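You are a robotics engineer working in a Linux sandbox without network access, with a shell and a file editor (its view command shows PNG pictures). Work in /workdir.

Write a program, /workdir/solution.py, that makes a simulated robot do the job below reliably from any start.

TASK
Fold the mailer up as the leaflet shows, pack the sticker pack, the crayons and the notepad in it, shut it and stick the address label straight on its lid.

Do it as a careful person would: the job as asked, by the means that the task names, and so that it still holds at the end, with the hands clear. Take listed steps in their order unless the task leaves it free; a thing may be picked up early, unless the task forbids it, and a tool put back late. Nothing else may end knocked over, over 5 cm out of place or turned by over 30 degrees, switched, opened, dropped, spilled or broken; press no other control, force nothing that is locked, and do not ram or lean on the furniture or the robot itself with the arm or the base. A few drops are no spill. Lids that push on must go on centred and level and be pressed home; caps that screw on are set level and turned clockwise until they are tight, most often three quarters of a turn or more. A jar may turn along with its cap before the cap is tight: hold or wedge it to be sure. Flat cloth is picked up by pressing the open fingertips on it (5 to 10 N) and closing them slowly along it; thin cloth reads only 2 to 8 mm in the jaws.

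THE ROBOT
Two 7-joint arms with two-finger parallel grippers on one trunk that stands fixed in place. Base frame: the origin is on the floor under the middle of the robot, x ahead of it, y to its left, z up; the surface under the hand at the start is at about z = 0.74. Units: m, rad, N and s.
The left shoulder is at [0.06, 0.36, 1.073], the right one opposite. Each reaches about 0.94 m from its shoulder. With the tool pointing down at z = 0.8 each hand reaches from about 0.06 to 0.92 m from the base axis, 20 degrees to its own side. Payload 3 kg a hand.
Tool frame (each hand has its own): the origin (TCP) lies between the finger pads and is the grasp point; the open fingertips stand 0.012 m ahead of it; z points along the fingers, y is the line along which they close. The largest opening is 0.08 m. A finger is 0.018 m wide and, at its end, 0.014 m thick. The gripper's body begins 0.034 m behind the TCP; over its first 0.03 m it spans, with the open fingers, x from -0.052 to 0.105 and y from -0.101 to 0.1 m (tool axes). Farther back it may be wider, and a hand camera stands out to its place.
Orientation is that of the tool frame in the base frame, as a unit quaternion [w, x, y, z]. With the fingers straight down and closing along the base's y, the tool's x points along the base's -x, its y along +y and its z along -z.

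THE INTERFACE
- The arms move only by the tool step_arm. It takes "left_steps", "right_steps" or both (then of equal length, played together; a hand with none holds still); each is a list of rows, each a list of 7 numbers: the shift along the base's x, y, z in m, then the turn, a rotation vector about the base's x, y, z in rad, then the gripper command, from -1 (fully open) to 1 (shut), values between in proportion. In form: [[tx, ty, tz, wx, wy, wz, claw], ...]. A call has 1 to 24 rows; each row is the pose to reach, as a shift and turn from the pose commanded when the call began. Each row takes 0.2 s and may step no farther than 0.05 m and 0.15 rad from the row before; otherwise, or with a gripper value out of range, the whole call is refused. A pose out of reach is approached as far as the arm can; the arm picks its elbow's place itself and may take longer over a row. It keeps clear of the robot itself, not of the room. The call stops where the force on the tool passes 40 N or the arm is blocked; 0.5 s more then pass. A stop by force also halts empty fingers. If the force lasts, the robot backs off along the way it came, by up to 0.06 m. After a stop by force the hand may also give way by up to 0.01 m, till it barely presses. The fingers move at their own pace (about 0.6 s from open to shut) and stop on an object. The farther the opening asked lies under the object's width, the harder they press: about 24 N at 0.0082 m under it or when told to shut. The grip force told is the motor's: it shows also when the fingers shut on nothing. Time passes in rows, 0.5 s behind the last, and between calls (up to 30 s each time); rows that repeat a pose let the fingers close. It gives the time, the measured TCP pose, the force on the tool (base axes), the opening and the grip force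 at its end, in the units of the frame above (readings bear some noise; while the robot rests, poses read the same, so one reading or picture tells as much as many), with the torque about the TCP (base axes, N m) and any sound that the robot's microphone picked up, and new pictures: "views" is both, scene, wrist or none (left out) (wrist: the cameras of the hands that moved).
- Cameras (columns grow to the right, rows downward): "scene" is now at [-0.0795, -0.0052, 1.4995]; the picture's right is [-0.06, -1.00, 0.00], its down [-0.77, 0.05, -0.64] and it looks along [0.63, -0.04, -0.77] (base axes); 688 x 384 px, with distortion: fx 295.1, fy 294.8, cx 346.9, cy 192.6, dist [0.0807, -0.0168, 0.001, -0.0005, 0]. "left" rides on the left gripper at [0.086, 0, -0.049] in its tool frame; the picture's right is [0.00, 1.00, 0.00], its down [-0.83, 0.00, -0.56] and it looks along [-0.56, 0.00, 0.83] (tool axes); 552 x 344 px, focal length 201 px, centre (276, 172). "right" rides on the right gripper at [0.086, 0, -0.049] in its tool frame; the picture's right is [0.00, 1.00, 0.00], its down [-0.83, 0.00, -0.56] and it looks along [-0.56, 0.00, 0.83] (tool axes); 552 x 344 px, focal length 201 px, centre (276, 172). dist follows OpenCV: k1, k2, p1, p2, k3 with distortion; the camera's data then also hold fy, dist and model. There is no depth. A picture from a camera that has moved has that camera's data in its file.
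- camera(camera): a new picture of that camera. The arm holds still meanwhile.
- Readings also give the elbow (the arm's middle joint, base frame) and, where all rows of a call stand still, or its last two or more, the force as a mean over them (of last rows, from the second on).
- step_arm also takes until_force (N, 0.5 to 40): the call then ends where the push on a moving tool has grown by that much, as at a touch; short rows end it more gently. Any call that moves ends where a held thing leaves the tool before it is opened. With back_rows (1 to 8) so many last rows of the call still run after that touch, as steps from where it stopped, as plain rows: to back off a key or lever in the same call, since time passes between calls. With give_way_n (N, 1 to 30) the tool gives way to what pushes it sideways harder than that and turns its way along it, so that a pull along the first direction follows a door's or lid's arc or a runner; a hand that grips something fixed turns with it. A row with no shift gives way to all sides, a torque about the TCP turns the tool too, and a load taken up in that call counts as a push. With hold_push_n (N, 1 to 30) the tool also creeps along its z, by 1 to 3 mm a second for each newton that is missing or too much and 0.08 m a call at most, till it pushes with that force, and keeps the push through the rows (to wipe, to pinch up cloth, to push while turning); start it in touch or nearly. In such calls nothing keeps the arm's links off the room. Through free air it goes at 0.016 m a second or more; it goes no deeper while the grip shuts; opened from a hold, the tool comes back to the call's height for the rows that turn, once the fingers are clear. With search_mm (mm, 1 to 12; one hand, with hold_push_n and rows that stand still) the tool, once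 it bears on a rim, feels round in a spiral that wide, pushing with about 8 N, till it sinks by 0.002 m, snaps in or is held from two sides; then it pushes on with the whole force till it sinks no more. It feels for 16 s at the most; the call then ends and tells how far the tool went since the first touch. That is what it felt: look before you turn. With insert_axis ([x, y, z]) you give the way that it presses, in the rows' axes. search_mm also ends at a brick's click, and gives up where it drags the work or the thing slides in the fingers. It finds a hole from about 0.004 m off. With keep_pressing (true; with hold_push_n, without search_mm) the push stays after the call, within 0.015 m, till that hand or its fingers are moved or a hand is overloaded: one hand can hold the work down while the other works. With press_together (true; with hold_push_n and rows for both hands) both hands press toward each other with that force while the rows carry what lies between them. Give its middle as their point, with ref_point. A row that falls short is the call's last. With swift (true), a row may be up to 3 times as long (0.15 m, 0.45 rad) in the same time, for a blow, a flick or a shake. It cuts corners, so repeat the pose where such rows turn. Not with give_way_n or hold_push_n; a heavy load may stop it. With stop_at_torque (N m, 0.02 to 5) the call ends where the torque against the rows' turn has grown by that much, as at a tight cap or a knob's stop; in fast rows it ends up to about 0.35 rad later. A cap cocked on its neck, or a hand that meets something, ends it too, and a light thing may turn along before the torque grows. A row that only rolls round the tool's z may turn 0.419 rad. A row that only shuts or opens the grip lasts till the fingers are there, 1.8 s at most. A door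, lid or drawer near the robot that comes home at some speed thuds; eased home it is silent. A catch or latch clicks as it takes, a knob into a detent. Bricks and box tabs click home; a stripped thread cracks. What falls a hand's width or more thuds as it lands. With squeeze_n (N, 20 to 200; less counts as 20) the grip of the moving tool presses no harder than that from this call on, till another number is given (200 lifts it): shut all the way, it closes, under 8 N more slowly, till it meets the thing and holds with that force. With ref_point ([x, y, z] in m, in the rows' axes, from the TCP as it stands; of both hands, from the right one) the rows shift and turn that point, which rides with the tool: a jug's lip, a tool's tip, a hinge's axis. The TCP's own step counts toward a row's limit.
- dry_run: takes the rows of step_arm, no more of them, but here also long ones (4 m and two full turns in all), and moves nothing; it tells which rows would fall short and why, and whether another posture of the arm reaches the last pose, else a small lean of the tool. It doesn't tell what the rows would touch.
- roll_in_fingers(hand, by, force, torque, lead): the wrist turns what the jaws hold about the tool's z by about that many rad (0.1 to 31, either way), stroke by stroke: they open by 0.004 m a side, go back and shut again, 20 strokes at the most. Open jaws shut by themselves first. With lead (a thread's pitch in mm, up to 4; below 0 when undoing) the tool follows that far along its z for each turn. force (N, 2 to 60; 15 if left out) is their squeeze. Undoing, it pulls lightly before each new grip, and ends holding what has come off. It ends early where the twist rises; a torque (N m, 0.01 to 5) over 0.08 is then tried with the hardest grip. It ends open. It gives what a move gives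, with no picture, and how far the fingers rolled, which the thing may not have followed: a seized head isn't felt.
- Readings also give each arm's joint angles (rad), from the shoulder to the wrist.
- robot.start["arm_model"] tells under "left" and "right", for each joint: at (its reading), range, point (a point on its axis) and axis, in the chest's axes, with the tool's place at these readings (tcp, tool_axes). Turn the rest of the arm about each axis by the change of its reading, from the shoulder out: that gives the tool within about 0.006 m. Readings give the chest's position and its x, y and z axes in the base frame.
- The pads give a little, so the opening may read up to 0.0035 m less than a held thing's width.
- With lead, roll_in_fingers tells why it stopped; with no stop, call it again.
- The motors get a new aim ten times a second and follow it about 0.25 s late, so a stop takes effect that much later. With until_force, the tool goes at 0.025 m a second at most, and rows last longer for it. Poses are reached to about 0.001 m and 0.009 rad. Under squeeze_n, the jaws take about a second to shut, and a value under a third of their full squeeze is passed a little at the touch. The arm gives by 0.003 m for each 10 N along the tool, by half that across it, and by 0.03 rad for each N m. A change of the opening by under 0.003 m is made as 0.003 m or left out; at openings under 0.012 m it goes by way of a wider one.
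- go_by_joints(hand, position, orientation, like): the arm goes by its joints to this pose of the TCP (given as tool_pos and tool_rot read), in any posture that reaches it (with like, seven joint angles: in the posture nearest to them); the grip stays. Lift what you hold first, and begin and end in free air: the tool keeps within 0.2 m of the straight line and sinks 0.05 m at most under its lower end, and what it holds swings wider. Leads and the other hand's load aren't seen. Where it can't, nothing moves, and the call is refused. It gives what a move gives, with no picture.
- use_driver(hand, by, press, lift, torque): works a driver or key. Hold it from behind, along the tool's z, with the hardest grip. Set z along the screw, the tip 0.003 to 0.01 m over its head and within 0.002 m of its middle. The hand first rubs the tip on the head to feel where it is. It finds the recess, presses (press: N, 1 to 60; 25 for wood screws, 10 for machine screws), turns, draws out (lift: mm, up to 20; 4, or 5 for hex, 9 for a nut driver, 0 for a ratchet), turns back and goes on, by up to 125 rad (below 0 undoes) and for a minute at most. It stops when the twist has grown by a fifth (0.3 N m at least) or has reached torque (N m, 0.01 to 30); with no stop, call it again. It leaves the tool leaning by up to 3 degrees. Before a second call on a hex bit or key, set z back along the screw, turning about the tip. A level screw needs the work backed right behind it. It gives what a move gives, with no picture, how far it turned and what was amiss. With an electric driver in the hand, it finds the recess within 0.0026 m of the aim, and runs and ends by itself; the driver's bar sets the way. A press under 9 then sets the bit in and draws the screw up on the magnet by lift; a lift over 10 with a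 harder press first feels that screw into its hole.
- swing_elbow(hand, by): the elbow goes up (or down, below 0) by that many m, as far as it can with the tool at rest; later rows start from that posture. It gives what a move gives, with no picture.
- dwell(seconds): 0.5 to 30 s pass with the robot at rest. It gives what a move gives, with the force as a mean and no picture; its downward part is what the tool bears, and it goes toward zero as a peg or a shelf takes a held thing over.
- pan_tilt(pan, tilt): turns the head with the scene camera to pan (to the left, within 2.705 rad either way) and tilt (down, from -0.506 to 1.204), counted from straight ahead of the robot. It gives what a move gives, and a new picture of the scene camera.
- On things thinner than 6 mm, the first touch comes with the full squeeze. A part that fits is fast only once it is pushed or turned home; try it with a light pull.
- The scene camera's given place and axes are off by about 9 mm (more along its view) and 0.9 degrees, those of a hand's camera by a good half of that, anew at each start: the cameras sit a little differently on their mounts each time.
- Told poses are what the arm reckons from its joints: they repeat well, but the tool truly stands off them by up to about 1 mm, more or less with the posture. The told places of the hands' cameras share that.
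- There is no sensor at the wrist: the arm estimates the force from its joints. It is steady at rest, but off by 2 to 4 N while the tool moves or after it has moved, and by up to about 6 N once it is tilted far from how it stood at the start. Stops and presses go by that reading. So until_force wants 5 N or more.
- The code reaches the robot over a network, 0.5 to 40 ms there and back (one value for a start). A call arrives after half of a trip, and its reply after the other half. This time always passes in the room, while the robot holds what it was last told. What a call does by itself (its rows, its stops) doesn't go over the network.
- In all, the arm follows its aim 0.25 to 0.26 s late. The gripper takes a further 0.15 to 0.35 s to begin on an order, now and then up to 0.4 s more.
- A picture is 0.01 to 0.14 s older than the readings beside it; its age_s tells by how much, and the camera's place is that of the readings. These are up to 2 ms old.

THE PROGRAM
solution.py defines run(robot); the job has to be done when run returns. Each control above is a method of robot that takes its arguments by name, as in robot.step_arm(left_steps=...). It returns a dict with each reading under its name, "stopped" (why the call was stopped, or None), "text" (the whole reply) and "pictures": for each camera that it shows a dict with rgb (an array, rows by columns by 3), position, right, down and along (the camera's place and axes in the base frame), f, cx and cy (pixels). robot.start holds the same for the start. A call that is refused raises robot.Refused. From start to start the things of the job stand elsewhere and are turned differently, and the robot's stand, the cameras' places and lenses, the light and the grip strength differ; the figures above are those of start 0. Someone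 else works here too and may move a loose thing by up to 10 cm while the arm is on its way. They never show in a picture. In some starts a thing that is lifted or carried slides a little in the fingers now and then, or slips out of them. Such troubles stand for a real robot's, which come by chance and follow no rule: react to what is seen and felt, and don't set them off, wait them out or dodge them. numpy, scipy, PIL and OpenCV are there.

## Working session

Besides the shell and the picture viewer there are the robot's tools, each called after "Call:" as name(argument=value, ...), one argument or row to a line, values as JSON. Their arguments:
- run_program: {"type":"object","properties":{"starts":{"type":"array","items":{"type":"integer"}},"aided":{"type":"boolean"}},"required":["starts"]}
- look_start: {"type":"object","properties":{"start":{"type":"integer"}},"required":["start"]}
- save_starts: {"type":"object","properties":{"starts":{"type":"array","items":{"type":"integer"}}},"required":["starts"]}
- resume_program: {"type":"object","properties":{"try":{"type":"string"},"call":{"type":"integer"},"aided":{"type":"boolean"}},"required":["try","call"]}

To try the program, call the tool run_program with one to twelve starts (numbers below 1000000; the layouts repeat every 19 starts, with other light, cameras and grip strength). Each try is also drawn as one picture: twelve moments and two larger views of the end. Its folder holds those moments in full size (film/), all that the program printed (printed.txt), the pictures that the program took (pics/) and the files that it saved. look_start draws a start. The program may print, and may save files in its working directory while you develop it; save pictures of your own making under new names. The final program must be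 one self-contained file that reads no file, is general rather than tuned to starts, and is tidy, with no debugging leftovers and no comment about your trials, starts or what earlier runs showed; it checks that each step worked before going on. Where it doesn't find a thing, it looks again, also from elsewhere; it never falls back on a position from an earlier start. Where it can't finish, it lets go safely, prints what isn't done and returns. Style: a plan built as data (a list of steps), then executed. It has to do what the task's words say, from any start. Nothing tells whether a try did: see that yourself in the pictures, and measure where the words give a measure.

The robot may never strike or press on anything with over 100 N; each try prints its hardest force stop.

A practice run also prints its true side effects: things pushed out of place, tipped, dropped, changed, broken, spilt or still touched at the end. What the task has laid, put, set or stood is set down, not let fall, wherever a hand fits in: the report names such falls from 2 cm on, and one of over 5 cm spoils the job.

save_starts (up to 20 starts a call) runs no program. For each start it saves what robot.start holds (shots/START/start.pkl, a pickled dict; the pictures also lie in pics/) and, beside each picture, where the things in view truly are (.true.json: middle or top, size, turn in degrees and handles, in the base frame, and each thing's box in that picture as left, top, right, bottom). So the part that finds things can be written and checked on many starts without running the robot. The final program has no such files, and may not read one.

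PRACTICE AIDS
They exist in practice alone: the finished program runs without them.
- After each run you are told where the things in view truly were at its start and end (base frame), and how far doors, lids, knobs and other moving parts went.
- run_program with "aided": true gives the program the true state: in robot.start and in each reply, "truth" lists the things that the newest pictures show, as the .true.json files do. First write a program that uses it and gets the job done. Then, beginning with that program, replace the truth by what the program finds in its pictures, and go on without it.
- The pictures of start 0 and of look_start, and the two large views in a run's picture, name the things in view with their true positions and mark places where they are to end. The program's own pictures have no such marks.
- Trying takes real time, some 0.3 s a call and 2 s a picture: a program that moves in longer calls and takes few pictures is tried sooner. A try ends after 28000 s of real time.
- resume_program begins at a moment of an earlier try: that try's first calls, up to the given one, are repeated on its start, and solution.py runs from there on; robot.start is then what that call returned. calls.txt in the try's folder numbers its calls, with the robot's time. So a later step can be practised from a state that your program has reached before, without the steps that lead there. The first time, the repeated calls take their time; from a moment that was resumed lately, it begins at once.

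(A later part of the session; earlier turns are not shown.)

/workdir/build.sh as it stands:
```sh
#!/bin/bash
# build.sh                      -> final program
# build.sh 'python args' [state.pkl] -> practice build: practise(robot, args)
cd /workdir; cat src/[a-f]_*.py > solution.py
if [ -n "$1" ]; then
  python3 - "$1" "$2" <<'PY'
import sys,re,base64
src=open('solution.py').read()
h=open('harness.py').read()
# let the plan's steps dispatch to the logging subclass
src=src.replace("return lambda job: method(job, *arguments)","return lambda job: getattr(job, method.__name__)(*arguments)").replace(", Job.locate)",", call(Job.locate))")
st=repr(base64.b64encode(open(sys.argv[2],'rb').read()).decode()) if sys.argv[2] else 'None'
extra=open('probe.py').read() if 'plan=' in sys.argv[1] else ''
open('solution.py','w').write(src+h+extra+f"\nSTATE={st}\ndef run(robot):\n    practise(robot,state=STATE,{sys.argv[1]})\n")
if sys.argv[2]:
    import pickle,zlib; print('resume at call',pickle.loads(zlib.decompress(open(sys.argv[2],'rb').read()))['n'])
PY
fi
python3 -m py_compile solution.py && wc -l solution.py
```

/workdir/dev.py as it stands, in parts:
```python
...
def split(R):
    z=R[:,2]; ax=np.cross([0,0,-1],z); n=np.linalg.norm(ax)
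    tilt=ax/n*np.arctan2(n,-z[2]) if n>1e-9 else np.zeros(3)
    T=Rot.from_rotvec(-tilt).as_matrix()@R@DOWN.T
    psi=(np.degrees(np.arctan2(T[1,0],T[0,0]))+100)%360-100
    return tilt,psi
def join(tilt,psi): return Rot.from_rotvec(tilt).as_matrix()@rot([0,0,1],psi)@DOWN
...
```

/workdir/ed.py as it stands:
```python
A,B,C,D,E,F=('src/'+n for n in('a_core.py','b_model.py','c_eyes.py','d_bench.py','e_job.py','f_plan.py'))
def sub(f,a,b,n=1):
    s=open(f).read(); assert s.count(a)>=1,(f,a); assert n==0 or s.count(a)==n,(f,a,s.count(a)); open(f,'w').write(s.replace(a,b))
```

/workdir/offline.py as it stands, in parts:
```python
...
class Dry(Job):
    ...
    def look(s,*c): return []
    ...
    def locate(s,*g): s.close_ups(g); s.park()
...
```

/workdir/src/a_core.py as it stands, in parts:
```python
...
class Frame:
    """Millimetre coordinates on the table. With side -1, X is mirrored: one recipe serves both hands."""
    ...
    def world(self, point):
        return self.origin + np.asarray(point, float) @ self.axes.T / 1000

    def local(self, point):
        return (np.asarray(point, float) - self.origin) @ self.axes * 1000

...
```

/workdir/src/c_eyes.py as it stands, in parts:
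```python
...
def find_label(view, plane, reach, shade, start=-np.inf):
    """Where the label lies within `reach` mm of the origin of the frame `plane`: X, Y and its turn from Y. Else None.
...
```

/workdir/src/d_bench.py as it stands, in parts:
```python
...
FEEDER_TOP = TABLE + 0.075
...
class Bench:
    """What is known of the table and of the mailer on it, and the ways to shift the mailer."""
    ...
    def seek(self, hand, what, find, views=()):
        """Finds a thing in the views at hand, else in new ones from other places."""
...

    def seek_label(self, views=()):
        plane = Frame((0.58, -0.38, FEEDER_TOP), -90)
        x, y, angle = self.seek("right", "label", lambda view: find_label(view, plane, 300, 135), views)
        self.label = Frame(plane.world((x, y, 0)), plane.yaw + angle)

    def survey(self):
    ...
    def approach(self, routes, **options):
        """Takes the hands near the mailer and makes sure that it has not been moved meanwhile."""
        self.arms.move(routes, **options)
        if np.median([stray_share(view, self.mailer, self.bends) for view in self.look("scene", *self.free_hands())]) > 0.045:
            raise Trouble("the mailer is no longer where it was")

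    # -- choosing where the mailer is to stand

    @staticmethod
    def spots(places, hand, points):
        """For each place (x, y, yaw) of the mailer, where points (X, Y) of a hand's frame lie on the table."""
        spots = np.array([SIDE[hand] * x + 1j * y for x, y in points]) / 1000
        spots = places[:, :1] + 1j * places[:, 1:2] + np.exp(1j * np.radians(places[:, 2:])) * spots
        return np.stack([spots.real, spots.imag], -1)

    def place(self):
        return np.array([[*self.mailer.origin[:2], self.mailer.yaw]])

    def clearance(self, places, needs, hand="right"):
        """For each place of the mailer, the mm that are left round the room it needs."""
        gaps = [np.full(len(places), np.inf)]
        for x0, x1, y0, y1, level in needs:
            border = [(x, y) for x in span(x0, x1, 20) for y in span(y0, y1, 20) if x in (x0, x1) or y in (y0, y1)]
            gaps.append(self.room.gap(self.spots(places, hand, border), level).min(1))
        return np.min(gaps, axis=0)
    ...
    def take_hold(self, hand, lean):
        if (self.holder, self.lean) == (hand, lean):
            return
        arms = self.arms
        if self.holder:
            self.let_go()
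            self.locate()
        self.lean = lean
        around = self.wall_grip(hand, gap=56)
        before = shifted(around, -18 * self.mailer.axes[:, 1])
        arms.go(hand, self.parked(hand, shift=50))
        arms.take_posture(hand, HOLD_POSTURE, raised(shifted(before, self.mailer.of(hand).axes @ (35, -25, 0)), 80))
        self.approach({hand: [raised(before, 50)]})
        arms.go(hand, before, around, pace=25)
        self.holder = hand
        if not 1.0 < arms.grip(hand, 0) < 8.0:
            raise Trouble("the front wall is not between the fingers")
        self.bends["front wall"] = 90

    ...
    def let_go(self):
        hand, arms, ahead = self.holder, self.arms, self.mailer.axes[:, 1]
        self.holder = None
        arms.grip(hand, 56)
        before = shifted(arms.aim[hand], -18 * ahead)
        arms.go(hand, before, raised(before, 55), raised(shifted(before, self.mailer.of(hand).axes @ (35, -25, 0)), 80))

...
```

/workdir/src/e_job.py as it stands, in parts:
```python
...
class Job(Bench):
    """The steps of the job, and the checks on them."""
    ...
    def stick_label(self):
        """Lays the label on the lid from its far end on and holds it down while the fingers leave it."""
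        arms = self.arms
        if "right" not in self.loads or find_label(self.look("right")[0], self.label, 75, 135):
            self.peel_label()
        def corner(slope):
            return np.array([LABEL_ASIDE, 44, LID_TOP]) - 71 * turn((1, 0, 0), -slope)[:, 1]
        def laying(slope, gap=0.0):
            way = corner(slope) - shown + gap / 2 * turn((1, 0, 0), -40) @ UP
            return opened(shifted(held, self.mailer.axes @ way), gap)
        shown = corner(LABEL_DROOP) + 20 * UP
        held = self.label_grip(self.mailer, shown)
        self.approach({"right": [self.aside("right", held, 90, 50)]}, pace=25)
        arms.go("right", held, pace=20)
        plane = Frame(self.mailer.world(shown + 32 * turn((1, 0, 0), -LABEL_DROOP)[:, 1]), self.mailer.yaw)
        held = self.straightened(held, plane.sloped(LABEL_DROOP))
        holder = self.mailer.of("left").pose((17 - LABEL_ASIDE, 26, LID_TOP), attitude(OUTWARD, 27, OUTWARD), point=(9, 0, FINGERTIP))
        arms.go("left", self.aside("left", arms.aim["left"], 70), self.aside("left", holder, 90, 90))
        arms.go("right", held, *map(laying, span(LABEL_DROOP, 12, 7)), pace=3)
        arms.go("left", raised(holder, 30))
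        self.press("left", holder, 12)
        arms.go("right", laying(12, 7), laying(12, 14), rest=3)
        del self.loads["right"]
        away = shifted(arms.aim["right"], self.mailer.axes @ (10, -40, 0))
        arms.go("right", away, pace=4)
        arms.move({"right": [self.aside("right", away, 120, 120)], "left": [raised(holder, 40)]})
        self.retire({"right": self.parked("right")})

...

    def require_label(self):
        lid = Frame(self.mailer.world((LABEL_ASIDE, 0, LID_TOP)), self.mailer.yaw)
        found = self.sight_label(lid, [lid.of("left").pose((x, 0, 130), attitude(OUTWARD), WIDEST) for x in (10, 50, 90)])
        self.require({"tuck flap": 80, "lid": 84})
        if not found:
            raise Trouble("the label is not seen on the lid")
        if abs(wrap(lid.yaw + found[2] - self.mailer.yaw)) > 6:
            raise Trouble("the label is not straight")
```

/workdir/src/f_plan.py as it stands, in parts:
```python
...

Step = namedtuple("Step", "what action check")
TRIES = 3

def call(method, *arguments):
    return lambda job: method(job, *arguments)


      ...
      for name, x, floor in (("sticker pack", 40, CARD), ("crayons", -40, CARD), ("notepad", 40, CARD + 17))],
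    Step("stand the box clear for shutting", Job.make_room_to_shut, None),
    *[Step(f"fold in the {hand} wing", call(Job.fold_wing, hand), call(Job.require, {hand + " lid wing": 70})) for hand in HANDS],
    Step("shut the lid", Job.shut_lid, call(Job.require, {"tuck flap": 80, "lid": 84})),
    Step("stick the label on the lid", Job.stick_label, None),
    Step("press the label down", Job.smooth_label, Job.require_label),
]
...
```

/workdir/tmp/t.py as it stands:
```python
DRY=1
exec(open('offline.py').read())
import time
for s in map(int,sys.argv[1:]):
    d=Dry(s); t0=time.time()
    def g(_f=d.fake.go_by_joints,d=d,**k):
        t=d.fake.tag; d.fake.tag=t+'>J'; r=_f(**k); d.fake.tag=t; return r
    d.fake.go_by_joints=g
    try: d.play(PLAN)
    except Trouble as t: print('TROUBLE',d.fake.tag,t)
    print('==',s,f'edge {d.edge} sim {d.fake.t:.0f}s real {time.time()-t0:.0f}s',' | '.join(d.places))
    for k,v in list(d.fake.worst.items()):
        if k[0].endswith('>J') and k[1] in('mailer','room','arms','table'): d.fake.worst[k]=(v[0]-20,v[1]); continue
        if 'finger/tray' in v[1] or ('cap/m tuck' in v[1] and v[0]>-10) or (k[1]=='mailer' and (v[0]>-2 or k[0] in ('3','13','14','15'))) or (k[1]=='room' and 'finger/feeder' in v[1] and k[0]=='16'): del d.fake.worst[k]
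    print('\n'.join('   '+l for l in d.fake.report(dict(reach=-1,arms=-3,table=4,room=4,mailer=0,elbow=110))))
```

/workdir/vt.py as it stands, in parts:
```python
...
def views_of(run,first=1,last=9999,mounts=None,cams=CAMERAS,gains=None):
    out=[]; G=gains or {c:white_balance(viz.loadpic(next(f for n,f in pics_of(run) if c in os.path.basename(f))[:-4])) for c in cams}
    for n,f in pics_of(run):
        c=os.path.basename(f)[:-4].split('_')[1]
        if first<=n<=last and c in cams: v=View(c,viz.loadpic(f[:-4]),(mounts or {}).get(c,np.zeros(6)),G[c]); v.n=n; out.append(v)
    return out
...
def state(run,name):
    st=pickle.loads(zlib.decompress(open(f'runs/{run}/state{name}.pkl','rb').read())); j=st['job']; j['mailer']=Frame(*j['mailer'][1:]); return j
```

```bash
cd /workdir && sed -n '/^def find_table_edge/,/^class Room/p' src/c_eyes.py; sed -n '1,/^class Arms/p' src/a_core.py
```

```text
def find_table_edge(views, y):
    """The x of the table's front edge near that y, where its bright top ends."""
    xs, ys = np.arange(0.15, 0.55, 0.001), np.linspace(y - 0.3, y + 0.3, 121)
    found = []
    for view in views:
        pixels = view.project(np.stack(np.broadcast_arrays(xs[:, None], ys, TABLE), -1))
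        green = view.sample(view.green, pixels)
        usable = view.shows(pixels, 2) & (view.sample(cv2.dilate(view.pink, np.ones((7, 7))), pixels) == 0)
        both = usable[6:] & usable[:-6] & (view.sample(view.wood, pixels)[6:] > 0)
        rise = np.sum((green[6:] - green[:-6]) * both, 1) / np.maximum(both.sum(1), 30)
        if rise.max() > 25:
            near = (np.abs(np.arange(len(rise)) - rise.argmax()) < 5) & (rise > rise.max() / 2)
            found.append(np.average(xs[3:-3][near], weights=rise[near]))
    agreed = [x for x in found if abs(x - np.median(found)) < 0.006]
    return np.mean(agreed) if len(agreed) > max(1, len(found) / 2) else None


def item_pixels(view, item):
    """The largest patch of an item's colour."""
    mask = np.uint8(item.colour(view.red, view.green, view.blue) & (view.light > 22))
    count, patches = cv2.connectedComponents(cv2.dilate(mask, np.ones((3, 3))))
    sizes = np.bincount(patches[mask > 0], minlength=count)
    return np.argwhere((patches == sizes.argmax()) & (mask > 0))[:, ::-1]


def find_item(view, item, floor, tolerance):
    """The frame of the top of a boxed item that lies at the height `floor`, with Y along it; None if it isn't seen."""
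    pixels = item_pixels(view, item)
    if len(pixels) < 40:
        return None
    directions = np.array([heading(a)[:2] for a in range(0, 360, 15)]).T
    extents = (pixels @ directions).max(0)
    corners = np.array([(x, y, z) for x in (-0.5, 0.5) for y in (-0.5, 0.5) for z in (-1, 0)]) * item.size
    middle = Frame(view.at_height(pixels.mean(0), floor + item.size[2] / 1000), 0)
    def misses(values):
        miss = (view.project(middle.moved(*values).world(corners)) @ directions).max(0) - extents
        return miss - np.clip(np.median(miss), -1, 2)       # blur thins or thickens a patch all round
    best = min((least_squares(misses, (0, 0, yaw), loss="soft_l1", max_nfev=20) for yaw in (-60, 0, 60)), key=lambda fit: fit.cost)
    millimetres = np.abs(best.fun).mean() * 1000 * np.linalg.norm(middle.origin - view.place) / view.focal[0]
    return middle.moved(*best.x) if millimetres < tolerance else None


def find_label(view, plane, reach, shade, start=-np.inf):
    """Where the label lies within `reach` mm of the origin of the frame `plane`: X, Y and its turn from Y. Else None.

    It is taken to be brighter than `shade`. What lies before Y = `start` is hidden.
    """
    steps = np.arange(-reach, reach + 1.0)
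    pixels = view.project(plane.world(np.stack(np.broadcast_arrays(steps, steps[:, None], 0.0), -1)))
    whiteness = view.sample(np.minimum(view.green, 4 * view.blue - 3 * view.green) * (1 - view.pink), pixels)
    white = cv2.morphologyEx(np.uint8((whiteness > shade) & (steps[:, None] > start)), cv2.MORPH_CLOSE, np.ones((5, 5)))
    cv2.drawContours(white, cv2.findContours(white, cv2.RETR_EXTERNAL, cv2.CHAIN_APPROX_SIMPLE)[0], -1, 1, cv2.FILLED)
    solid = cv2.morphologyEx(white, cv2.MORPH_OPEN, cv2.getStructuringElement(cv2.MORPH_ELLIPSE, (25, 25)))
    for contour in cv2.findContours(solid, cv2.RETR_EXTERNAL, cv2.CHAIN_APPROX_NONE)[0]:
        outline = contour[:, 0] - reach
        middle, size, angle = cv2.minAreaRect(outline)
        width, length = size if abs(wrap(angle, 180)) < 45 else size[::-1]
        seen, angle = outline[outline[:, 1] > start + 4], wrap(angle, 90)
        fits = abs(length - LABEL[1]) < 8 or (len(seen) < len(outline) and 35 < length < LABEL[1])
        if fits and abs(width - LABEL[0]) < 8 and cv2.contourArea(contour) > 0.8 * width * length:
            def misses(values):
                beyond = np.abs((seen - values[:2]) @ turn(UP, values[2])[:2, :2]) - values[3:] / 2
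                return np.append(beyond.max(1), 0.1 * (values[3:] - LABEL))
            guess = (*(middle + (length - LABEL[1]) / 2 * heading(angle + 90)[:2]), angle, *LABEL)
            return tuple(least_squares(misses, guess, loss="cauchy", f_scale=0.7).x[:3])
    return None


class Room:
"""Fold a mailer from its flat blank, pack it, shut it and label it."""
import re
from collections import namedtuple
from functools import partial

import cv2
import numpy as np
from scipy.ndimage import distance_transform_edt, grey_erosion, map_coordinates
from scipy.optimize import least_squares
from scipy.spatial.transform import Rotation

HANDS = ("left", "right")
OTHER = {"left": "right", "right": "left"}
SIDE = {"left": -1, "right": 1}
UP = np.array([0.0, 0.0, 1.0])
TABLE = 0.74                # m above the floor
FINGERTIP = 12.0            # mm ahead of the TCP
PALM = -34.0                # mm ahead of the TCP
WIDEST = 80.0               # mm between the open pads
GIVE = 0.3                  # mm that an arm yields for each newton
TOUCH = 1.7                 # mm a row at which fingers come down on something hard
TWIST_FROM = {"left": -250.0, "right": -110.0}   # where each wrist's full turn begins, degrees
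ELBOW_ROOM = {"left": 0.44, "right": 0.5}        # m that an elbow may stand out to its side
ELBOW_SWING = 15.0          # degrees that an elbow may swing in toward the other arm

Pose = namedtuple("Pose", "place axes gap")


class Trouble(Exception):
    """A step did not come out as it should."""


# ---------------------------------------------------------------- geometry

def turn(axis, degrees):
    return cv2.Rodrigues(np.asarray(axis, float) / np.linalg.norm(axis) * np.radians(degrees))[0]


def heading(degrees):
    return np.array([np.cos(np.radians(degrees)), np.sin(np.radians(degrees)), 0.0])


def span(start, end, step):
    return np.linspace(start, end, int(np.ceil(abs(end - start) / step)) + 1)


def wrap(degrees, period=360.0):
    return (degrees + period / 2) % period - period / 2


def angle_between(axes_a, axes_b):
    return np.linalg.norm(Rotation.from_matrix(axes_b @ axes_a.T).as_rotvec())


def attitude(camera, lean=0.0, toward=0.0):
    """Tool axes: fingers down, camera to the given side, then the hand leant over by `lean`."""
    return turn(heading(toward + 90), lean) @ turn(UP, camera) @ np.diag([1.0, -1.0, -1.0])


def tilt_and_twist(hand, axes):
    """Splits tool axes into a lean and a twist that lies in this wrist's range."""
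    normal = np.cross(-UP, axes[:, 2])
    size = np.linalg.norm(normal)
    tilt = normal / size * np.arctan2(size, -axes[2, 2]) if size > 1e-9 else np.zeros(3)
    camera = Rotation.from_rotvec(-tilt).apply(axes[:, 0])
    twist = np.degrees(np.arctan2(camera[1], camera[0])) - 180
    return tilt, (twist - TWIST_FROM[hand]) % 360 + TWIST_FROM[hand]


def between(hand, start, end, share):
    """The pose that share of the way from start to end, never through the wrist's dead angle."""
    (tilt_a, twist_a), (tilt_b, twist_b) = (tilt_and_twist(hand, p.axes) for p in (start, end))
    tilt = Rotation.from_rotvec(tilt_a + (tilt_b - tilt_a) * share).as_matrix()
    return Pose(start.place + (end.place - start.place) * share,
                tilt @ attitude(180 + twist_a + (twist_b - twist_a) * share),
                start.gap + (end.gap - start.gap) * share)


class Frame:
    """Millimetre coordinates on the table. With side -1, X is mirrored: one recipe serves both hands."""

    def __init__(self, origin, yaw, side=1):
        self.origin, self.yaw, self.side = np.array(origin, float), float(yaw), side
        self.axes = turn(UP, yaw) @ np.diag([side, 1.0, 1.0])

    def of(self, hand):
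        """The same frame with X running out to that hand's side."""
        return Frame(self.origin, self.yaw, SIDE[hand])

    def moved(self, dx, dy, degrees=0.0):
        """The frame shifted by so many mm along the base's x and y, and turned."""
        return Frame(self.origin + (dx / 1000, dy / 1000, 0), self.yaw + degrees, self.side)

    def sloped(self, degrees):
        """The frame with its Y running downhill by that much."""
        frame = Frame(self.origin, self.yaw, self.side)
        frame.axes = self.axes @ turn((1, 0, 0), -degrees)
        return frame

    def world(self, point):
        return self.origin + np.asarray(point, float) @ self.axes.T / 1000

    def local(self, point):
        return (np.asarray(point, float) - self.origin) @ self.axes * 1000

    def pose(self, at, axes, gap=0.0, point=(0.0, 0.0, FINGERTIP)):
        """The pose that brings `point` of the tool (mm, tool axes) to `at`."""
        place = self.world(np.asarray(at, float) - axes @ np.asarray(point, float))
        return Pose(place, self.axes @ axes @ np.diag([1.0, self.side, 1.0]), float(gap))


def shifted(pose, millimetres):
    return pose._replace(place=pose.place + np.asarray(millimetres) / 1000)


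def raised(pose, millimetres):
    return shifted(pose, UP * millimetres)


def drawn_back(pose, millimetres):
    return shifted(pose, -pose.axes[:, 2] * millimetres)


def opened(pose, gap):
    return pose._replace(gap=float(gap))


def leading_corner(axes, direction, gap=0.0):
    """The point of the fingertips (tool axes) that lies farthest in a direction."""
    along = np.asarray(direction, float) @ axes
    soft = np.clip(along[:2] / 0.25, -1, 1)
    return np.array([9.0 * soft[0], (14.0 + gap / 2) * soft[1], FINGERTIP])


# ---------------------------------------------------------------- arms

class Chain:
    """An arm's joints, for watching its posture."""

    def __init__(self, hand, model, chest):
        self.side = SIDE[hand]
        self.at, self.range, self.axes = (np.array(model[key]) for key in ("at", "range", "axis"))
        self.points = np.array([*model["point"], model["tcp"]]) + chest
        self.tool = Rotation.from_matrix(np.transpose(model["tool_axes"])).as_matrix()

    def links(self, joints):
        """A point on each joint's axis and the TCP, the joints' axes, and the tool's axes."""
        points, axes, tool = self.points.copy(), self.axes.copy(), self.tool
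        for k, change in enumerate(joints - self.at):
            rotation = turn(axes[k], np.degrees(change))
            points[k:], axes[k:] = (points[k:] - points[k]) @ rotation.T + points[k], axes[k:] @ rotation.T
            tool = rotation @ tool
        return points, axes, tool

    def swing(self, joints):
        """How many degrees the elbow stands outward of its highest place."""
        shoulder, elbow, wrist = self.links(joints)[0][[1, 3, 5]]
        outward = np.cross(wrist - shoulder, UP)
        upward = np.cross(outward, wrist - shoulder) / np.linalg.norm(wrist - shoulder)
        return np.degrees(np.arctan2(self.side * (elbow - shoulder) @ outward, (elbow - shoulder) @ upward))


class Arms:
```

```bash
cd /workdir && python3 - <<'EOF'
exec(open('ed.py').read())
sub(D,'''    def seek_label(self, views=()):
        plane = Frame((0.58, -0.38, FEEDER_TOP), -90)
        x, y, angle = self.seek("right", "label", lambda view: find_label(view, plane, 300, 135), views)
        self.label = Frame(plane.world((x, y, 0)), plane.yaw + angle)
''','''    @staticmethod
    def label_on_feeder(view):
        plane = Frame((0.58, -0.38, FEEDER_TOP), -90)
        found = find_label(view, plane, 300, 135)
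        return found and Frame(plane.world((*found[:2], 0)), plane.yaw + found[2])

    def seek_label(self, views=()):
        self.label = self.seek("right", "label", self.label_on_feeder, views)
''')
EOF
cat vt.py | head -50; cat > tmp/feed.py <<'EOF'
exec(open('vt.py').read())
for f in sorted(glob.glob('runs/07[68]*/state17c.pkl')):
    run=f.split('/')[1]; out=[]
    for name in ('16','END'):
        st=pickle.loads(zlib.decompress(open(f'runs/{run}/state{name}.pkl','rb').read())); j=state(run,name)
        vs=views_of('runs/'+run,st['n']-2,st['n'],j['mounts'],gains=j['gains'])
        out.append(name+' '+' '.join(f"{v.camera}:{'%.0f'%np.linalg.norm(j['label'].local(r.origin)) if (r:=Bench.label_on_feeder(v)) else '-'}" for v in vs))
    print(run,*out,sep=' | ')
EOF
python3 tmp/feed.py
```

```text
exec(open('offline.py').read())
import time,os,viz
def pics_of(run):
    run=run if run.startswith('runs/') else glob.glob(f'runs/{run}*')[0]
    calls=[int(l.split()[0]) for l in open(run+'/calls.txt') if l.split()[-1] in('camera','pan_tilt')]
    files=[f for f in sorted(glob.glob(run+'/pics/*.png'),key=lambda f:int(os.path.basename(f).split('_')[0])) if not os.path.basename(f).startswith('000')]
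    return list(zip(calls[len(calls)-len(files):],files))
def views_of(run,first=1,last=9999,mounts=None,cams=CAMERAS,gains=None):
    out=[]; G=gains or {c:white_balance(viz.loadpic(next(f for n,f in pics_of(run) if c in os.path.basename(f))[:-4])) for c in cams}
    for n,f in pics_of(run):
        c=os.path.basename(f)[:-4].split('_')[1]
        if first<=n<=last and c in cams: v=View(c,viz.loadpic(f[:-4]),(mounts or {}).get(c,np.zeros(6)),G[c]); v.n=n; out.append(v)
    return out
def draw(views,frame,bends,cols=4,scale=1,out='tmp/a.png',extra=None):
    ims=[]
    for v in views:
        S=3; im=cv2.resize(np.clip(v.rgb,0,255).astype(np.uint8)[:,:,::-1],None,fx=S,fy=S,interpolation=cv2.INTER_CUBIC)
        P=lambda p:tuple(int(x) for x in np.clip((p+.5)*S-.5,-9999,9999))
        if frame:
            o=Outline(v,frame,bends,3); px=v.project(place_points(frame,fold(bends),o.numbers,o.points))
            for p,d in zip(px,o.offsets): cv2.circle(im,P(p),2,(0,160,0) if abs(d)<1.2 else (255,0,0),-1)
        for p in (v.project(np.array(extra)) if extra is not None else ()): cv2.circle(im,P(p),3,(0,0,255),-1)
        if v.camera=='scene':
            c=np.array(P(v.project(frame.world((0,60,60)) if frame else np.array([.5,0,.74])))); c=np.clip(c-(414,258),0,None); im=im[c[1]:c[1]+516,c[0]:c[0]+828]
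        else: im=im[::-1,::-1]
        ims.append(cv2.resize(im,(int(552*scale),int(344*scale)),interpolation=cv2.INTER_AREA))
    while len(ims)%cols: ims.append(np.zeros_like(ims[0]))
    cv2.imwrite(out,np.vstack([np.hstack(ims[i:i+cols]) for i in range(0,len(ims),cols)]))
import pickle,zlib
def state(run,name):
    st=pickle.loads(zlib.decompress(open(f'runs/{run}/state{name}.pkl','rb').read())); j=st['job']; j['mailer']=Frame(*j['mailer'][1:]); return jTraceback (most recent call last):
  File "/workdir/tmp/feed.py", line 7, in <module>
    out.append(name+' '+' '.join(f"{v.camera}:{'%.0f'%np.linalg.norm(j['label'].local(r.origin)) if (r:=Bench.label_on_feeder(v)) else '-'}" for v in vs))
                        ~~~~~~~~^^^^^^^^^^^^^^^^^^^^^^^^^^^^^^^^^^^^^^^^^^^^^^^^^^^^^^^^^^^^^^^^^^^^^^^^^^^^^^^^^^^^^^^^^^^^^^^^^^^^^^^^^^^^^^^^^^^^^^^^^
  File "/workdir/tmp/feed.py", line 7, in <genexpr>
    out.append(name+' '+' '.join(f"{v.camera}:{'%.0f'%np.linalg.norm(j['label'].local(r.origin)) if (r:=Bench.label_on_feeder(v)) else '-'}" for v in vs))
                                                                     ^^^^^^^^^^^^^^^^
AttributeError: 'tuple' object has no attribute 'local'
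```

```bash
cd /workdir && sed -i "s/j\['label'\].local/Frame(*j['label'][1:]).local/" tmp/feed.py && python3 tmp/feed.py
```

```text
076_start57 | 16 scene:- left:- right:1 | END scene:- left:- right:-
076_start58 | 16 scene:- left:- right:- | END scene:- left:- right:-
076_start63 | 16 scene:20 left:- right:1 | END scene:- left:- right:-
076_start70 | 16 scene:- left:- right:1 | END scene:- left:- right:-
076_start71 | 16 scene:- left:- right:1 | END scene:- left:- right:-
076_start74 | 16 scene:- left:- right:1 | END scene:- left:- right:-
076_start75 | 16 scene:- left:- right:0 | END scene:- left:- right:-
078_start76 | 16 scene:- left:- right:1 | END scene:- left:- right:-
078_start78 | 16 scene:- left:- right:1 | END scene:- left:- right:-
078_start79 | 16 scene:2 left:- right:1 | END scene:- left:- right:-
078_start80 | 16 scene:- left:- right:1 | END scene:- left:- right:-
078_start84 | 16 scene:- left:- right:1 | END scene:- left:- right:-
078_start88 | 16 scene:- left:- right:0 | END scene:- left:- right:-
078_start90 | 16 scene:- left:- right:0 | END scene:- left:- right:-
078_start91 | 16 scene:- left:- right:1 | END scene:- left:- right:-
078_start92 | 16 scene:- left:- right:1 | END scene:- left:- right:-
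078_start93 | 16 scene:- left:- right:1 | END scene:- left:- right:-
```

```bash
cd /workdir && python3 - <<'EOF'
exec(open('ed.py').read())
sub(E,'''find_label(self.look("right")[0], self.label, 75, 135):''','''self.label_on_feeder(*self.look("right")):''')
sub(E,'''    def require_label(self):
        lid =''','''    def require_label(self, askew):
        """Makes sure that the label lies on the shut lid, turned by no more than `askew` degrees."""
        lid =''')
sub(E,"self.mailer.yaw)) > 6:","self.mailer.yaw)) > askew:")
sub(F,'''Job.stick_label, None),''','''Job.stick_label, call(Job.require_label, 45)),''')
sub(F,'''Job.smooth_label, Job.require_label),''','''Job.smooth_label, call(Job.require_label, 6)),''')
sub(F,'''Job.make_room_to_shut, None),''','''Job.make_room_to_shut, Job.locate),''')
sub(E,'''            self.let_go()
            self.locate()

    def on_panel''','''            self.let_go()

    def on_panel''')
sub(F,'''Step = namedtuple("Step", "what action check")
''','''Step = namedtuple("Step", "what action check")
''')
EOF
python3 tmp/t.py 15 | cut -c1-200; ./build.sh "soft=False,tries=3"
```

```text
== 15 edge 0.24 sim 748s real 16s 0.33,-0.09,0 | 0.43,-0.07,20 [24] | 0.45,-0.15,10 [16] | 0.46,-0.14,10 [22] | 0.47,-0.01,0 | 0.47,-0.07,0 | 0.44,-0.05,10
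   4>fold_front_ear: arms -3 (cap/bar)
   5>fold_back_ear: room 3 (l cam/tray)
   15: room -12 (l j7/leaflet)
1730 solution.py
```

Call:
run_program(
  starts=[77,82,85,86,87,89,94,97,100,102,109,111],
  aided=true,
)

```text
start 77: the program ran to its end; ended at 762 s after 590 calls; force stops 0; side effects: none; picture: runs/079_start77/film.png
truly, at the start (base frame, m): mailer middle [0.597, -0.021, 0.741], turned -78.0 degrees; sticker pack middle [0.699, 0.448, 0.752], turned 62.0 degrees; mailer inside top [0.601, -0.02, 0.743], turned -78.0 degrees; crayons middle [0.629, 0.485, 0.753], turned 63.0 degrees; notepad middle [0.77, 0.409, 0.752], turned 60.0 degrees; address label middle [0.704, -0.297, 0.815], turned -95.0 degrees; mailer front wall middle [0.512, -0.04, 0.741], turned to 0.0 degrees (shut 90.0, open 0.0); mailer right front ear middle [0.538, -0.158, 0.741], turned to -0.0 degrees (shut 90.0, open 0.0); mailer left front ear middle [0.487, 0.079, 0.741], turned to -0.0 degrees (shut 90.0, open 0.0); mailer right outer wall middle [0.624, -0.146, 0.741], turned to -0.0 degrees (shut 90.0, open 0.0); mailer right wall top middle [0.631, -0.178, 0.741], turned to 0.0 degrees (shut 90.0, open 0.0); mailer left outer wall middle [0.571, 0.103, 0.741], turned to -0.0 degrees (shut 90.0, open 0.0); order tray middle [0.698, 0.448, 0.745], turned 62.0 degrees; mailer back wall middle [0.684, -0.003, 0.741], turned to -0.0 degrees (shut 90.0, open 0.0); mailer right inner wall middle [0.638, -0.209, 0.741], turned to 0.0 degrees (shut 90.0, open 0.0); mailer left wall top middle [0.564, 0.135, 0.741], turned to 0.0 degrees (shut 90.0, open 0.0)
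truly, at the end (base frame, m): address label middle [0.514, -0.039, 0.799], turned -90.0 degrees; mailer left wall top middle [0.51, 0.074, 0.8], turned to 87.9 degrees (shut 90.0, open 0.0); mailer right wall top middle [0.512, -0.116, 0.8], turned to 88.9 degrees (shut 90.0, open 0.0); mailer left outer wall middle [0.51, 0.078, 0.771], turned to 89.5 degrees (shut 90.0, open 0.0); mailer right outer wall middle [0.512, -0.119, 0.771], turned to 89.5 degrees (shut 90.0, open 0.0); mailer left inner wall middle [0.51, 0.071, 0.771], turned to 91.4 degrees (shut 90.0, open 0.0); mailer right inner wall middle [0.512, -0.112, 0.771], turned to 90.4 degrees (shut 90.0, open 0.0); label feeder middle [0.747, -0.3, 0.777], turned -95.0 degrees; order tray middle [0.698, 0.449, 0.745], turned 62.0 degrees; mailer lid middle [0.512, -0.021, 0.797], turned to 91.5 degrees (shut 90.0, open 0.0); mailer front wall middle [0.452, -0.022, 0.77], turned to 89.4 degrees (shut 90.0, open 0.0)
truly, parts that move: mailer front wall turns from 90 (shut) to 0 (open) degrees: 0 at the start, -3.9 to 132.7 on the way, 89.4 at the end; mailer right front ear turns from 90 (shut) to 0 (open) degrees: -0 at the start, -0.1 to 151.9 on the way, 89.5 at the end; mailer left front ear turns from 90 (shut) to 0 (open) degrees: -0 at the start, -0 to 152.3 on the way, 89.5 at the end; mailer right outer wall turns from 90 (shut) to 0 (open) degrees: -0 at the start, -0.1 to 90.4 on the way, 89.5 at the end; mailer right wall top turns from 90 (shut) to 0 (open) degrees: 0 at the start, -0.4 to 99.3 on the way, 88.9 at the end; mailer left outer wall turns from 90 (shut) to 0 (open) degrees: -0 at the start, -0 to 90.4 on the way, 89.5 at the end; mailer back wall turns from 90 (shut) to 0 (open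) degrees: -0 at the start, -1.1 to 116.7 on the way, 90.8 at the end; mailer right inner wall turns from 90 (shut) to 0 (open) degrees: 0 at the start, -0.2 to 109.9 on the way, 90.4 at the end

start 82: the program ran to its end; ended at 780 s after 587 calls; force stops 0; side effects: none; picture: runs/079_start82/film.png
truly, at the start (base frame, m): mailer middle [0.511, 0.018, 0.741], turned -114.0 degrees; sticker pack middle [0.68, 0.325, 0.752], turned -148.0 degrees; mailer inside top [0.515, 0.016, 0.743], turned -114.0 degrees; crayons middle [0.722, 0.258, 0.753], turned -146.0 degrees; notepad middle [0.636, 0.393, 0.752], turned -149.0 degrees; address label middle [0.583, -0.407, 0.815], turned -58.0 degrees; order tray middle [0.68, 0.324, 0.745], turned -148.0 degrees; mailer left inner wall middle [0.588, 0.193, 0.741], turned to 0.0 degrees (shut 90.0, open 0.0); mailer left wall top middle [0.576, 0.164, 0.741], turned to 0.0 degrees (shut 90.0, open 0.0); mailer right outer wall middle [0.46, -0.099, 0.741], turned to -0.0 degrees (shut 90.0, open 0.0); mailer left outer wall middle [0.563, 0.135, 0.741], turned to -0.0 degrees (shut 90.0, open 0.0); mailer right wall top middle [0.447, -0.129, 0.741], turned to 0.0 degrees (shut 90.0, open 0.0); mailer left front ear middle [0.481, 0.164, 0.741], turned to -0.0 degrees (shut 90.0, open 0.0); mailer right back ear middle [0.542, -0.128, 0.741], turned to 0.0 degrees (shut 90.0, open 0.0); mailer right inner wall middle [0.435, -0.158, 0.741], turned to 0.0 degrees (shut 90.0, open 0.0); mailer right front ear middle [0.383, -0.058, 0.741], turned to -0.0 degrees (shut 90.0, open 0.0)
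truly, at the end (base frame, m): address label middle [0.477, -0.059, 0.799], turned -90.0 degrees; label feeder middle [0.619, -0.385, 0.777], turned -58.0 degrees; mailer left wall top middle [0.471, 0.055, 0.8], turned to 87.4 degrees (shut 90.0, open 0.0); mailer right wall top middle [0.474, -0.136, 0.8], turned to 89.1 degrees (shut 90.0, open 0.0); mailer left outer wall middle [0.471, 0.058, 0.771], turned to 89.5 degrees (shut 90.0, open 0.0); mailer right outer wall middle [0.474, -0.139, 0.771], turned to 89.5 degrees (shut 90.0, open 0.0); mailer left inner wall middle [0.471, 0.051, 0.771], turned to 91.9 degrees (shut 90.0, open 0.0); mailer right inner wall middle [0.474, -0.132, 0.771], turned to 90.2 degrees (shut 90.0, open 0.0); order tray middle [0.68, 0.324, 0.745], turned -148.0 degrees; mailer lid middle [0.473, -0.041, 0.797], turned to 91.5 degrees (shut 90.0, open 0.0); mailer front wall middle [0.413, -0.041, 0.77], turned to 89.4 degrees (shut 90.0, open 0.0)
truly, parts that move: mailer left inner wall turns from 90 (shut) to 0 (open) degrees: 0 at the start, -0.1 to 109.6 on the way, 91.9 at the end; mailer left wall top turns from 90 (shut) to 0 (open) degrees: 0 at the start, 0 to 95.2 on the way, 87.4 at the end; mailer right outer wall turns from 90 (shut) to 0 (open) degrees: -0 at the start, -0.3 to 90.3 on the way, 89.5 at the end; mailer left outer wall turns from 90 (shut) to 0 (open) degrees: -0 at the start, -0 to 90.4 on the way, 89.5 at the end; mailer right wall top turns from 90 (shut) to 0 (open) degrees: 0 at the start, -0.6 to 99.1 on the way, 89.1 at the end; mailer left front ear turns from 90 (shut) to 0 (open) degrees: -0 at the start, -0.3 to 151.6 on the way, 89.5 at the end; mailer right back ear turns from 90 (shut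) to 0 (open) degrees: 0 at the start, -11.4 to 156.6 on the way, 89.5 at the end; mailer right inner wall turns from 90 (shut) to 0 (open) degrees: 0 at the start, -0.1 to 109.4 on the way, 90.2 at the end

start 85: the program ran to its end; ended at 786 s after 590 calls; force stops 0; side effects: none; picture: runs/079_start85/film.png
truly, at the start (base frame, m): mailer middle [0.446, -0.116, 0.741], turned -67.0 degrees; sticker pack middle [0.494, 0.363, 0.752], turned -124.0 degrees; mailer inside top [0.45, -0.114, 0.743], turned -67.0 degrees; crayons middle [0.56, 0.319, 0.753], turned -122.0 degrees; notepad middle [0.427, 0.408, 0.752], turned -125.0 degrees; address label middle [0.554, -0.387, 0.815], turned -74.0 degrees; order tray middle [0.495, 0.362, 0.745], turned -123.0 degrees; mailer right back ear middle [0.573, -0.194, 0.741], turned to 0.0 degrees (shut 90.0, open 0.0); mailer right outer wall middle [0.495, -0.233, 0.741], turned to -0.0 degrees (shut 90.0, open 0.0); label feeder middle [0.594, -0.376, 0.777], turned -74.0 degrees; mailer right wall top middle [0.508, -0.263, 0.741], turned to 0.0 degrees (shut 90.0, open 0.0); mailer right inner wall middle [0.52, -0.293, 0.741], turned to 0.0 degrees (shut 90.0, open 0.0); mailer right lid wing middle [0.65, -0.148, 0.741], turned to 0.0 degrees (shut 90.0, open 0.0); mailer back wall middle [0.528, -0.082, 0.741], turned to -0.0 degrees (shut 90.0, open 0.0); mailer lid middle [0.607, -0.049, 0.741], turned to -0.0 degrees (shut 90.0, open 0.0); mailer right front ear middle [0.413, -0.261, 0.741], turned to -0.0 degrees (shut 90.0, open 0.0)
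truly, at the end (base frame, m): address label middle [0.473, -0.03, 0.799], turned -89.0 degrees; order tray middle [0.495, 0.362, 0.745], turned -123.0 degrees; label feeder middle [0.595, -0.375, 0.777], turned -74.0 degrees; mailer right wall top middle [0.471, -0.108, 0.8], turned to 88.9 degrees (shut 90.0, open 0.0); mailer left wall top middle [0.468, 0.083, 0.8], turned to 88.1 degrees (shut 90.0, open 0.0); mailer right outer wall middle [0.471, -0.111, 0.771], turned to 89.5 degrees (shut 90.0, open 0.0); mailer left outer wall middle [0.468, 0.086, 0.771], turned to 89.5 degrees (shut 90.0, open 0.0); mailer right inner wall middle [0.471, -0.104, 0.771], turned to 90.4 degrees (shut 90.0, open 0.0); mailer left inner wall middle [0.468, 0.079, 0.771], turned to 91.2 degrees (shut 90.0, open 0.0); mailer lid middle [0.47, -0.013, 0.797], turned to 91.5 degrees (shut 90.0, open 0.0); mailer front wall middle [0.41, -0.013, 0.77], turned to 89.4 degrees (shut 90.0, open 0.0)
truly, parts that move: mailer right back ear turns from 90 (shut) to 0 (open) degrees: 0 at the start, -12.7 to 158.6 on the way, 89.5 at the end; mailer right outer wall turns from 90 (shut) to 0 (open) degrees: -0 at the start, -0 to 90.4 on the way, 89.5 at the end; mailer right wall top turns from 90 (shut) to 0 (open) degrees: 0 at the start, -0.5 to 99.1 on the way, 88.9 at the end; mailer right inner wall turns from 90 (shut) to 0 (open) degrees: 0 at the start, -0.1 to 103.1 on the way, 90.4 at the end; mailer right lid wing turns from 90 (shut) to 0 (open) degrees: 0 at the start, -9.3 to 168.1 on the way, 88.9 at the end; mailer back wall turns from 90 (shut) to 0 (open) degrees: -0 at the start, -0.6 to 142 on the way, 90.8 at the end; mailer lid turns from 90 (shut) to 0 (open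) degrees: -0 at the start, -7.8 to 91.5 on the way, 91.5 at the end; mailer right front ear turns from 90 (shut) to 0 (open) degrees: -0 at the start, -0 to 151.1 on the way, 89.5 at the end

start 86: the program ran to its end; ended at 786 s after 598 calls; force stops 0; side effects: none; picture: runs/079_start86/film.png
truly, at the start (base frame, m): mailer middle [0.515, -0.077, 0.741], turned -82.0 degrees; sticker pack middle [0.506, 0.29, 0.752], turned -164.0 degrees; mailer inside top [0.519, -0.076, 0.743], turned -82.0 degrees; crayons middle [0.528, 0.214, 0.753], turned -162.0 degrees; notepad middle [0.484, 0.368, 0.752], turned -166.0 degrees; address label middle [0.578, -0.478, 0.815], turned -67.0 degrees; order tray middle [0.507, 0.289, 0.745], turned -164.0 degrees; mailer right outer wall middle [0.533, -0.203, 0.741], turned to -0.0 degrees (shut 90.0, open 0.0); mailer right wall top middle [0.538, -0.235, 0.741], turned to 0.0 degrees (shut 90.0, open 0.0); mailer right front ear middle [0.446, -0.209, 0.741], turned to -0.0 degrees (shut 90.0, open 0.0); mailer right inner wall middle [0.542, -0.266, 0.741], turned to 0.0 degrees (shut 90.0, open 0.0); mailer right back ear middle [0.618, -0.184, 0.741], turned to 0.0 degrees (shut 90.0, open 0.0); mailer left inner wall middle [0.487, 0.113, 0.741], turned to 0.0 degrees (shut 90.0, open 0.0); mailer front wall middle [0.428, -0.089, 0.741], turned to 0.0 degrees (shut 90.0, open 0.0); mailer back wall middle [0.602, -0.064, 0.741], turned to -0.0 degrees (shut 90.0, open 0.0); mailer left wall top middle [0.492, 0.081, 0.741], turned to 0.0 degrees (shut 90.0, open 0.0)
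truly, at the end (base frame, m): address label middle [0.478, -0.089, 0.799], turned -89.0 degrees; order tray middle [0.507, 0.289, 0.745], turned -164.0 degrees; label feeder middle [0.617, -0.462, 0.777], turned -67.0 degrees; mailer right wall top middle [0.476, -0.169, 0.8], turned to 89.3 degrees (shut 90.0, open 0.0); mailer left wall top middle [0.472, 0.022, 0.8], turned to 82.1 degrees (shut 90.0, open 0.0); mailer right outer wall middle [0.476, -0.172, 0.771], turned to 89.5 degrees (shut 90.0, open 0.0); mailer right inner wall middle [0.476, -0.165, 0.771], turned to 90.0 degrees (shut 90.0, open 0.0); mailer left outer wall middle [0.472, 0.025, 0.771], turned to 89.6 degrees (shut 90.0, open 0.0); mailer left inner wall middle [0.472, 0.018, 0.772], turned to 97.1 degrees (shut 90.0, open 0.0); mailer lid middle [0.475, -0.074, 0.797], turned to 91.5 degrees (shut 90.0, open 0.0); mailer front wall middle [0.415, -0.075, 0.77], turned to 89.4 degrees (shut 90.0, open 0.0)
truly, parts that move: mailer right outer wall turns from 90 (shut) to 0 (open) degrees: -0 at the start, -0 to 90.4 on the way, 89.5 at the end; mailer right wall top turns from 90 (shut) to 0 (open) degrees: 0 at the start, 0 to 99.3 on the way, 89.3 at the end; mailer right front ear turns from 90 (shut) to 0 (open) degrees: -0 at the start, -0 to 150.7 on the way, 89.5 at the end; mailer right inner wall turns from 90 (shut) to 0 (open) degrees: 0 at the start, -0.1 to 106.8 on the way, 90 at the end; mailer right back ear turns from 90 (shut) to 0 (open) degrees: 0 at the start, -1.1 to 157.7 on the way, 89.5 at the end; mailer left inner wall turns from 90 (shut) to 0 (open) degrees: 0 at the start, 0 to 110 on the way, 97.1 at the end; mailer front wall turns from 90 (shut) to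 0 (open) degrees: 0 at the start, -5.6 to 134 on the way, 89.4 at the end; mailer back wall turns from 90 (shut) to 0 (open) degrees: -0 at the start, -2.4 to 141.1 on the way, 90.8 at the end
pack the crayons: the crayons is not between the fingers

start 87: the program ran to its end; ended at 774 s after 583 calls; force stops 0; side effects: none; picture: runs/079_start87/film.png
truly, at the start (base frame, m): mailer middle [0.506, -0.071, 0.741], turned -89.0 degrees; sticker pack middle [0.72, 0.276, 0.752], turned -53.0 degrees; mailer inside top [0.51, -0.071, 0.743], turned -89.0 degrees; crayons middle [0.784, 0.323, 0.753], turned -52.0 degrees; notepad middle [0.656, 0.227, 0.752], turned -55.0 degrees; address label middle [0.579, -0.403, 0.815], turned -104.0 degrees; order tray middle [0.721, 0.277, 0.745], turned -53.0 degrees; mailer left inner wall middle [0.503, 0.12, 0.741], turned to 0.0 degrees (shut 90.0, open 0.0); mailer left wall top middle [0.503, 0.089, 0.741], turned to 0.0 degrees (shut 90.0, open 0.0); mailer right back ear middle [0.595, -0.191, 0.741], turned to 0.0 degrees (shut 90.0, open 0.0); mailer left back ear middle [0.591, 0.051, 0.741], turned to 0.0 degrees (shut 90.0, open 0.0); mailer left outer wall middle [0.504, 0.056, 0.741], turned to -0.0 degrees (shut 90.0, open 0.0); mailer right outer wall middle [0.508, -0.199, 0.741], turned to -0.0 degrees (shut 90.0, open 0.0); mailer right wall top middle [0.509, -0.231, 0.741], turned to 0.0 degrees (shut 90.0, open 0.0); mailer right lid wing middle [0.683, -0.177, 0.741], turned to 0.0 degrees (shut 90.0, open 0.0); mailer right inner wall middle [0.509, -0.263, 0.741], turned to 0.0 degrees (shut 90.0, open 0.0)
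truly, at the end (base frame, m): address label middle [0.472, -0.064, 0.799], turned -93.0 degrees; label feeder middle [0.62, -0.412, 0.777], turned -104.0 degrees; mailer right wall top middle [0.465, -0.141, 0.8], turned to 89.0 degrees (shut 90.0, open 0.0); mailer left wall top middle [0.476, 0.049, 0.8], turned to 88.7 degrees (shut 90.0, open 0.0); mailer right outer wall middle [0.465, -0.144, 0.771], turned to 89.5 degrees (shut 90.0, open 0.0); mailer left outer wall middle [0.476, 0.053, 0.771], turned to 89.5 degrees (shut 90.0, open 0.0); mailer right inner wall middle [0.466, -0.137, 0.771], turned to 90.3 degrees (shut 90.0, open 0.0); mailer left inner wall middle [0.476, 0.045, 0.771], turned to 90.6 degrees (shut 90.0, open 0.0); order tray middle [0.721, 0.277, 0.745], turned -53.0 degrees; mailer lid middle [0.471, -0.046, 0.797], turned to 91.5 degrees (shut 90.0, open 0.0); mailer front wall middle [0.411, -0.043, 0.77], turned to 89.4 degrees (shut 90.0, open 0.0)
truly, parts that move: mailer left inner wall turns from 90 (shut) to 0 (open) degrees: 0 at the start, 0 to 109.4 on the way, 90.6 at the end; mailer left wall top turns from 90 (shut) to 0 (open) degrees: 0 at the start, -0.4 to 94 on the way, 88.7 at the end; mailer right back ear turns from 90 (shut) to 0 (open) degrees: 0 at the start, -1 to 157.1 on the way, 89.5 at the end; mailer left back ear turns from 90 (shut) to 0 (open) degrees: 0 at the start, -11.4 to 158.6 on the way, 89.5 at the end; mailer left outer wall turns from 90 (shut) to 0 (open) degrees: -0 at the start, -0.3 to 90.4 on the way, 89.5 at the end; mailer right outer wall turns from 90 (shut) to 0 (open) degrees: -0 at the start, -0 to 90.4 on the way, 89.5 at the end; mailer right wall top turns from 90 (shut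) to 0 (open) degrees: 0 at the start, 0 to 99.3 on the way, 89 at the end; mailer right lid wing turns from 90 (shut) to 0 (open) degrees: 0 at the start, -9 to 169.1 on the way, 88.9 at the end

start 89: the program ran to its end; ended at 806 s after 611 calls; force stops 0; side effects: none; picture: runs/079_start89/film.png
truly, at the start (base frame, m): mailer middle [0.581, -0.14, 0.741], turned -64.0 degrees; sticker pack middle [0.621, 0.253, 0.752], turned 58.0 degrees; mailer inside top [0.585, -0.138, 0.743], turned -64.0 degrees; crayons middle [0.554, 0.295, 0.753], turned 59.0 degrees; notepad middle [0.69, 0.21, 0.752], turned 56.0 degrees; address label middle [0.622, -0.469, 0.815], turned -74.0 degrees; label feeder middle [0.662, -0.458, 0.777], turned -74.0 degrees; mailer right front ear middle [0.556, -0.287, 0.741], turned to -0.0 degrees (shut 90.0, open 0.0); mailer right wall top middle [0.651, -0.284, 0.741], turned to 0.0 degrees (shut 90.0, open 0.0); mailer right inner wall middle [0.665, -0.312, 0.741], turned to 0.0 degrees (shut 90.0, open 0.0); mailer right outer wall middle [0.637, -0.254, 0.741], turned to -0.0 degrees (shut 90.0, open 0.0); order tray middle [0.62, 0.254, 0.745], turned 58.0 degrees; mailer right back ear middle [0.712, -0.211, 0.741], turned to 0.0 degrees (shut 90.0, open 0.0); mailer front wall middle [0.502, -0.178, 0.741], turned to 0.0 degrees (shut 90.0, open 0.0); mailer left inner wall middle [0.497, 0.032, 0.741], turned to 0.0 degrees (shut 90.0, open 0.0); mailer left wall top middle [0.511, 0.004, 0.741], turned to 0.0 degrees (shut 90.0, open 0.0)
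truly, at the end (base frame, m): address label middle [0.468, -0.03, 0.799], turned -90.0 degrees; mailer left wall top middle [0.462, 0.085, 0.8], turned to 87.0 degrees (shut 90.0, open 0.0); mailer right wall top middle [0.464, -0.106, 0.8], turned to 89.8 degrees (shut 90.0, open 0.0); mailer left outer wall middle [0.462, 0.088, 0.771], turned to 89.5 degrees (shut 90.0, open 0.0); order tray middle [0.62, 0.254, 0.745], turned 58.0 degrees; mailer right outer wall middle [0.464, -0.109, 0.771], turned to 89.5 degrees (shut 90.0, open 0.0); mailer left inner wall middle [0.463, 0.081, 0.771], turned to 92.3 degrees (shut 90.0, open 0.0); mailer right inner wall middle [0.464, -0.102, 0.771], turned to 89.5 degrees (shut 90.0, open 0.0); label feeder middle [0.663, -0.458, 0.777], turned -74.0 degrees; mailer lid middle [0.464, -0.01, 0.797], turned to 91.5 degrees (shut 90.0, open 0.0); mailer front wall middle [0.404, -0.011, 0.77], turned to 89.3 degrees (shut 90.0, open 0.0)
truly, parts that move: mailer right front ear turns from 90 (shut) to 0 (open) degrees: -0 at the start, -0.6 to 149.7 on the way, 89.5 at the end; mailer right wall top turns from 90 (shut) to 0 (open) degrees: 0 at the start, 0 to 99.1 on the way, 89.8 at the end; mailer right inner wall turns from 90 (shut) to 0 (open) degrees: 0 at the start, -0.1 to 106.8 on the way, 89.5 at the end; mailer right outer wall turns from 90 (shut) to 0 (open) degrees: -0 at the start, -0.1 to 90.4 on the way, 89.5 at the end; mailer right back ear turns from 90 (shut) to 0 (open) degrees: 0 at the start, -1.1 to 157.9 on the way, 89.5 at the end; mailer front wall turns from 90 (shut) to 0 (open) degrees: 0 at the start, -5.1 to 134.5 on the way, 89.3 at the end; mailer left inner wall turns from 90 (shut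) to 0 (open) degrees: 0 at the start, 0 to 109.8 on the way, 92.3 at the end; mailer left wall top turns from 90 (shut) to 0 (open) degrees: 0 at the start, -0.4 to 90 on the way, 87 at the end

start 94: the program ran to its end; ended at 796 s after 597 calls; force stops 0; side effects: none; picture: runs/079_start94/film.png
truly, at the start (base frame, m): mailer middle [0.502, -0.09, 0.741], turned -76.0 degrees; sticker pack middle [0.557, 0.288, 0.752], turned 54.0 degrees; mailer inside top [0.505, -0.089, 0.743], turned -76.0 degrees; crayons middle [0.493, 0.334, 0.753], turned 56.0 degrees; notepad middle [0.623, 0.24, 0.752], turned 53.0 degrees; address label middle [0.603, -0.429, 0.815], turned -111.0 degrees; mailer right outer wall middle [0.533, -0.213, 0.741], turned to -0.0 degrees (shut 90.0, open 0.0); mailer right front ear middle [0.448, -0.229, 0.741], turned to -0.0 degrees (shut 90.0, open 0.0); mailer front wall middle [0.417, -0.112, 0.741], turned to 0.0 degrees (shut 90.0, open 0.0); mailer right wall top middle [0.541, -0.245, 0.741], turned to 0.0 degrees (shut 90.0, open 0.0); mailer right back ear middle [0.616, -0.186, 0.741], turned to 0.0 degrees (shut 90.0, open 0.0); mailer right inner wall middle [0.549, -0.276, 0.741], turned to 0.0 degrees (shut 90.0, open 0.0); mailer back wall middle [0.587, -0.068, 0.741], turned to -0.0 degrees (shut 90.0, open 0.0); order tray middle [0.556, 0.288, 0.745], turned 54.0 degrees; mailer left outer wall middle [0.47, 0.034, 0.741], turned to -0.0 degrees (shut 90.0, open 0.0); mailer left front ear middle [0.387, 0.006, 0.741], turned to -0.0 degrees (shut 90.0, open 0.0)
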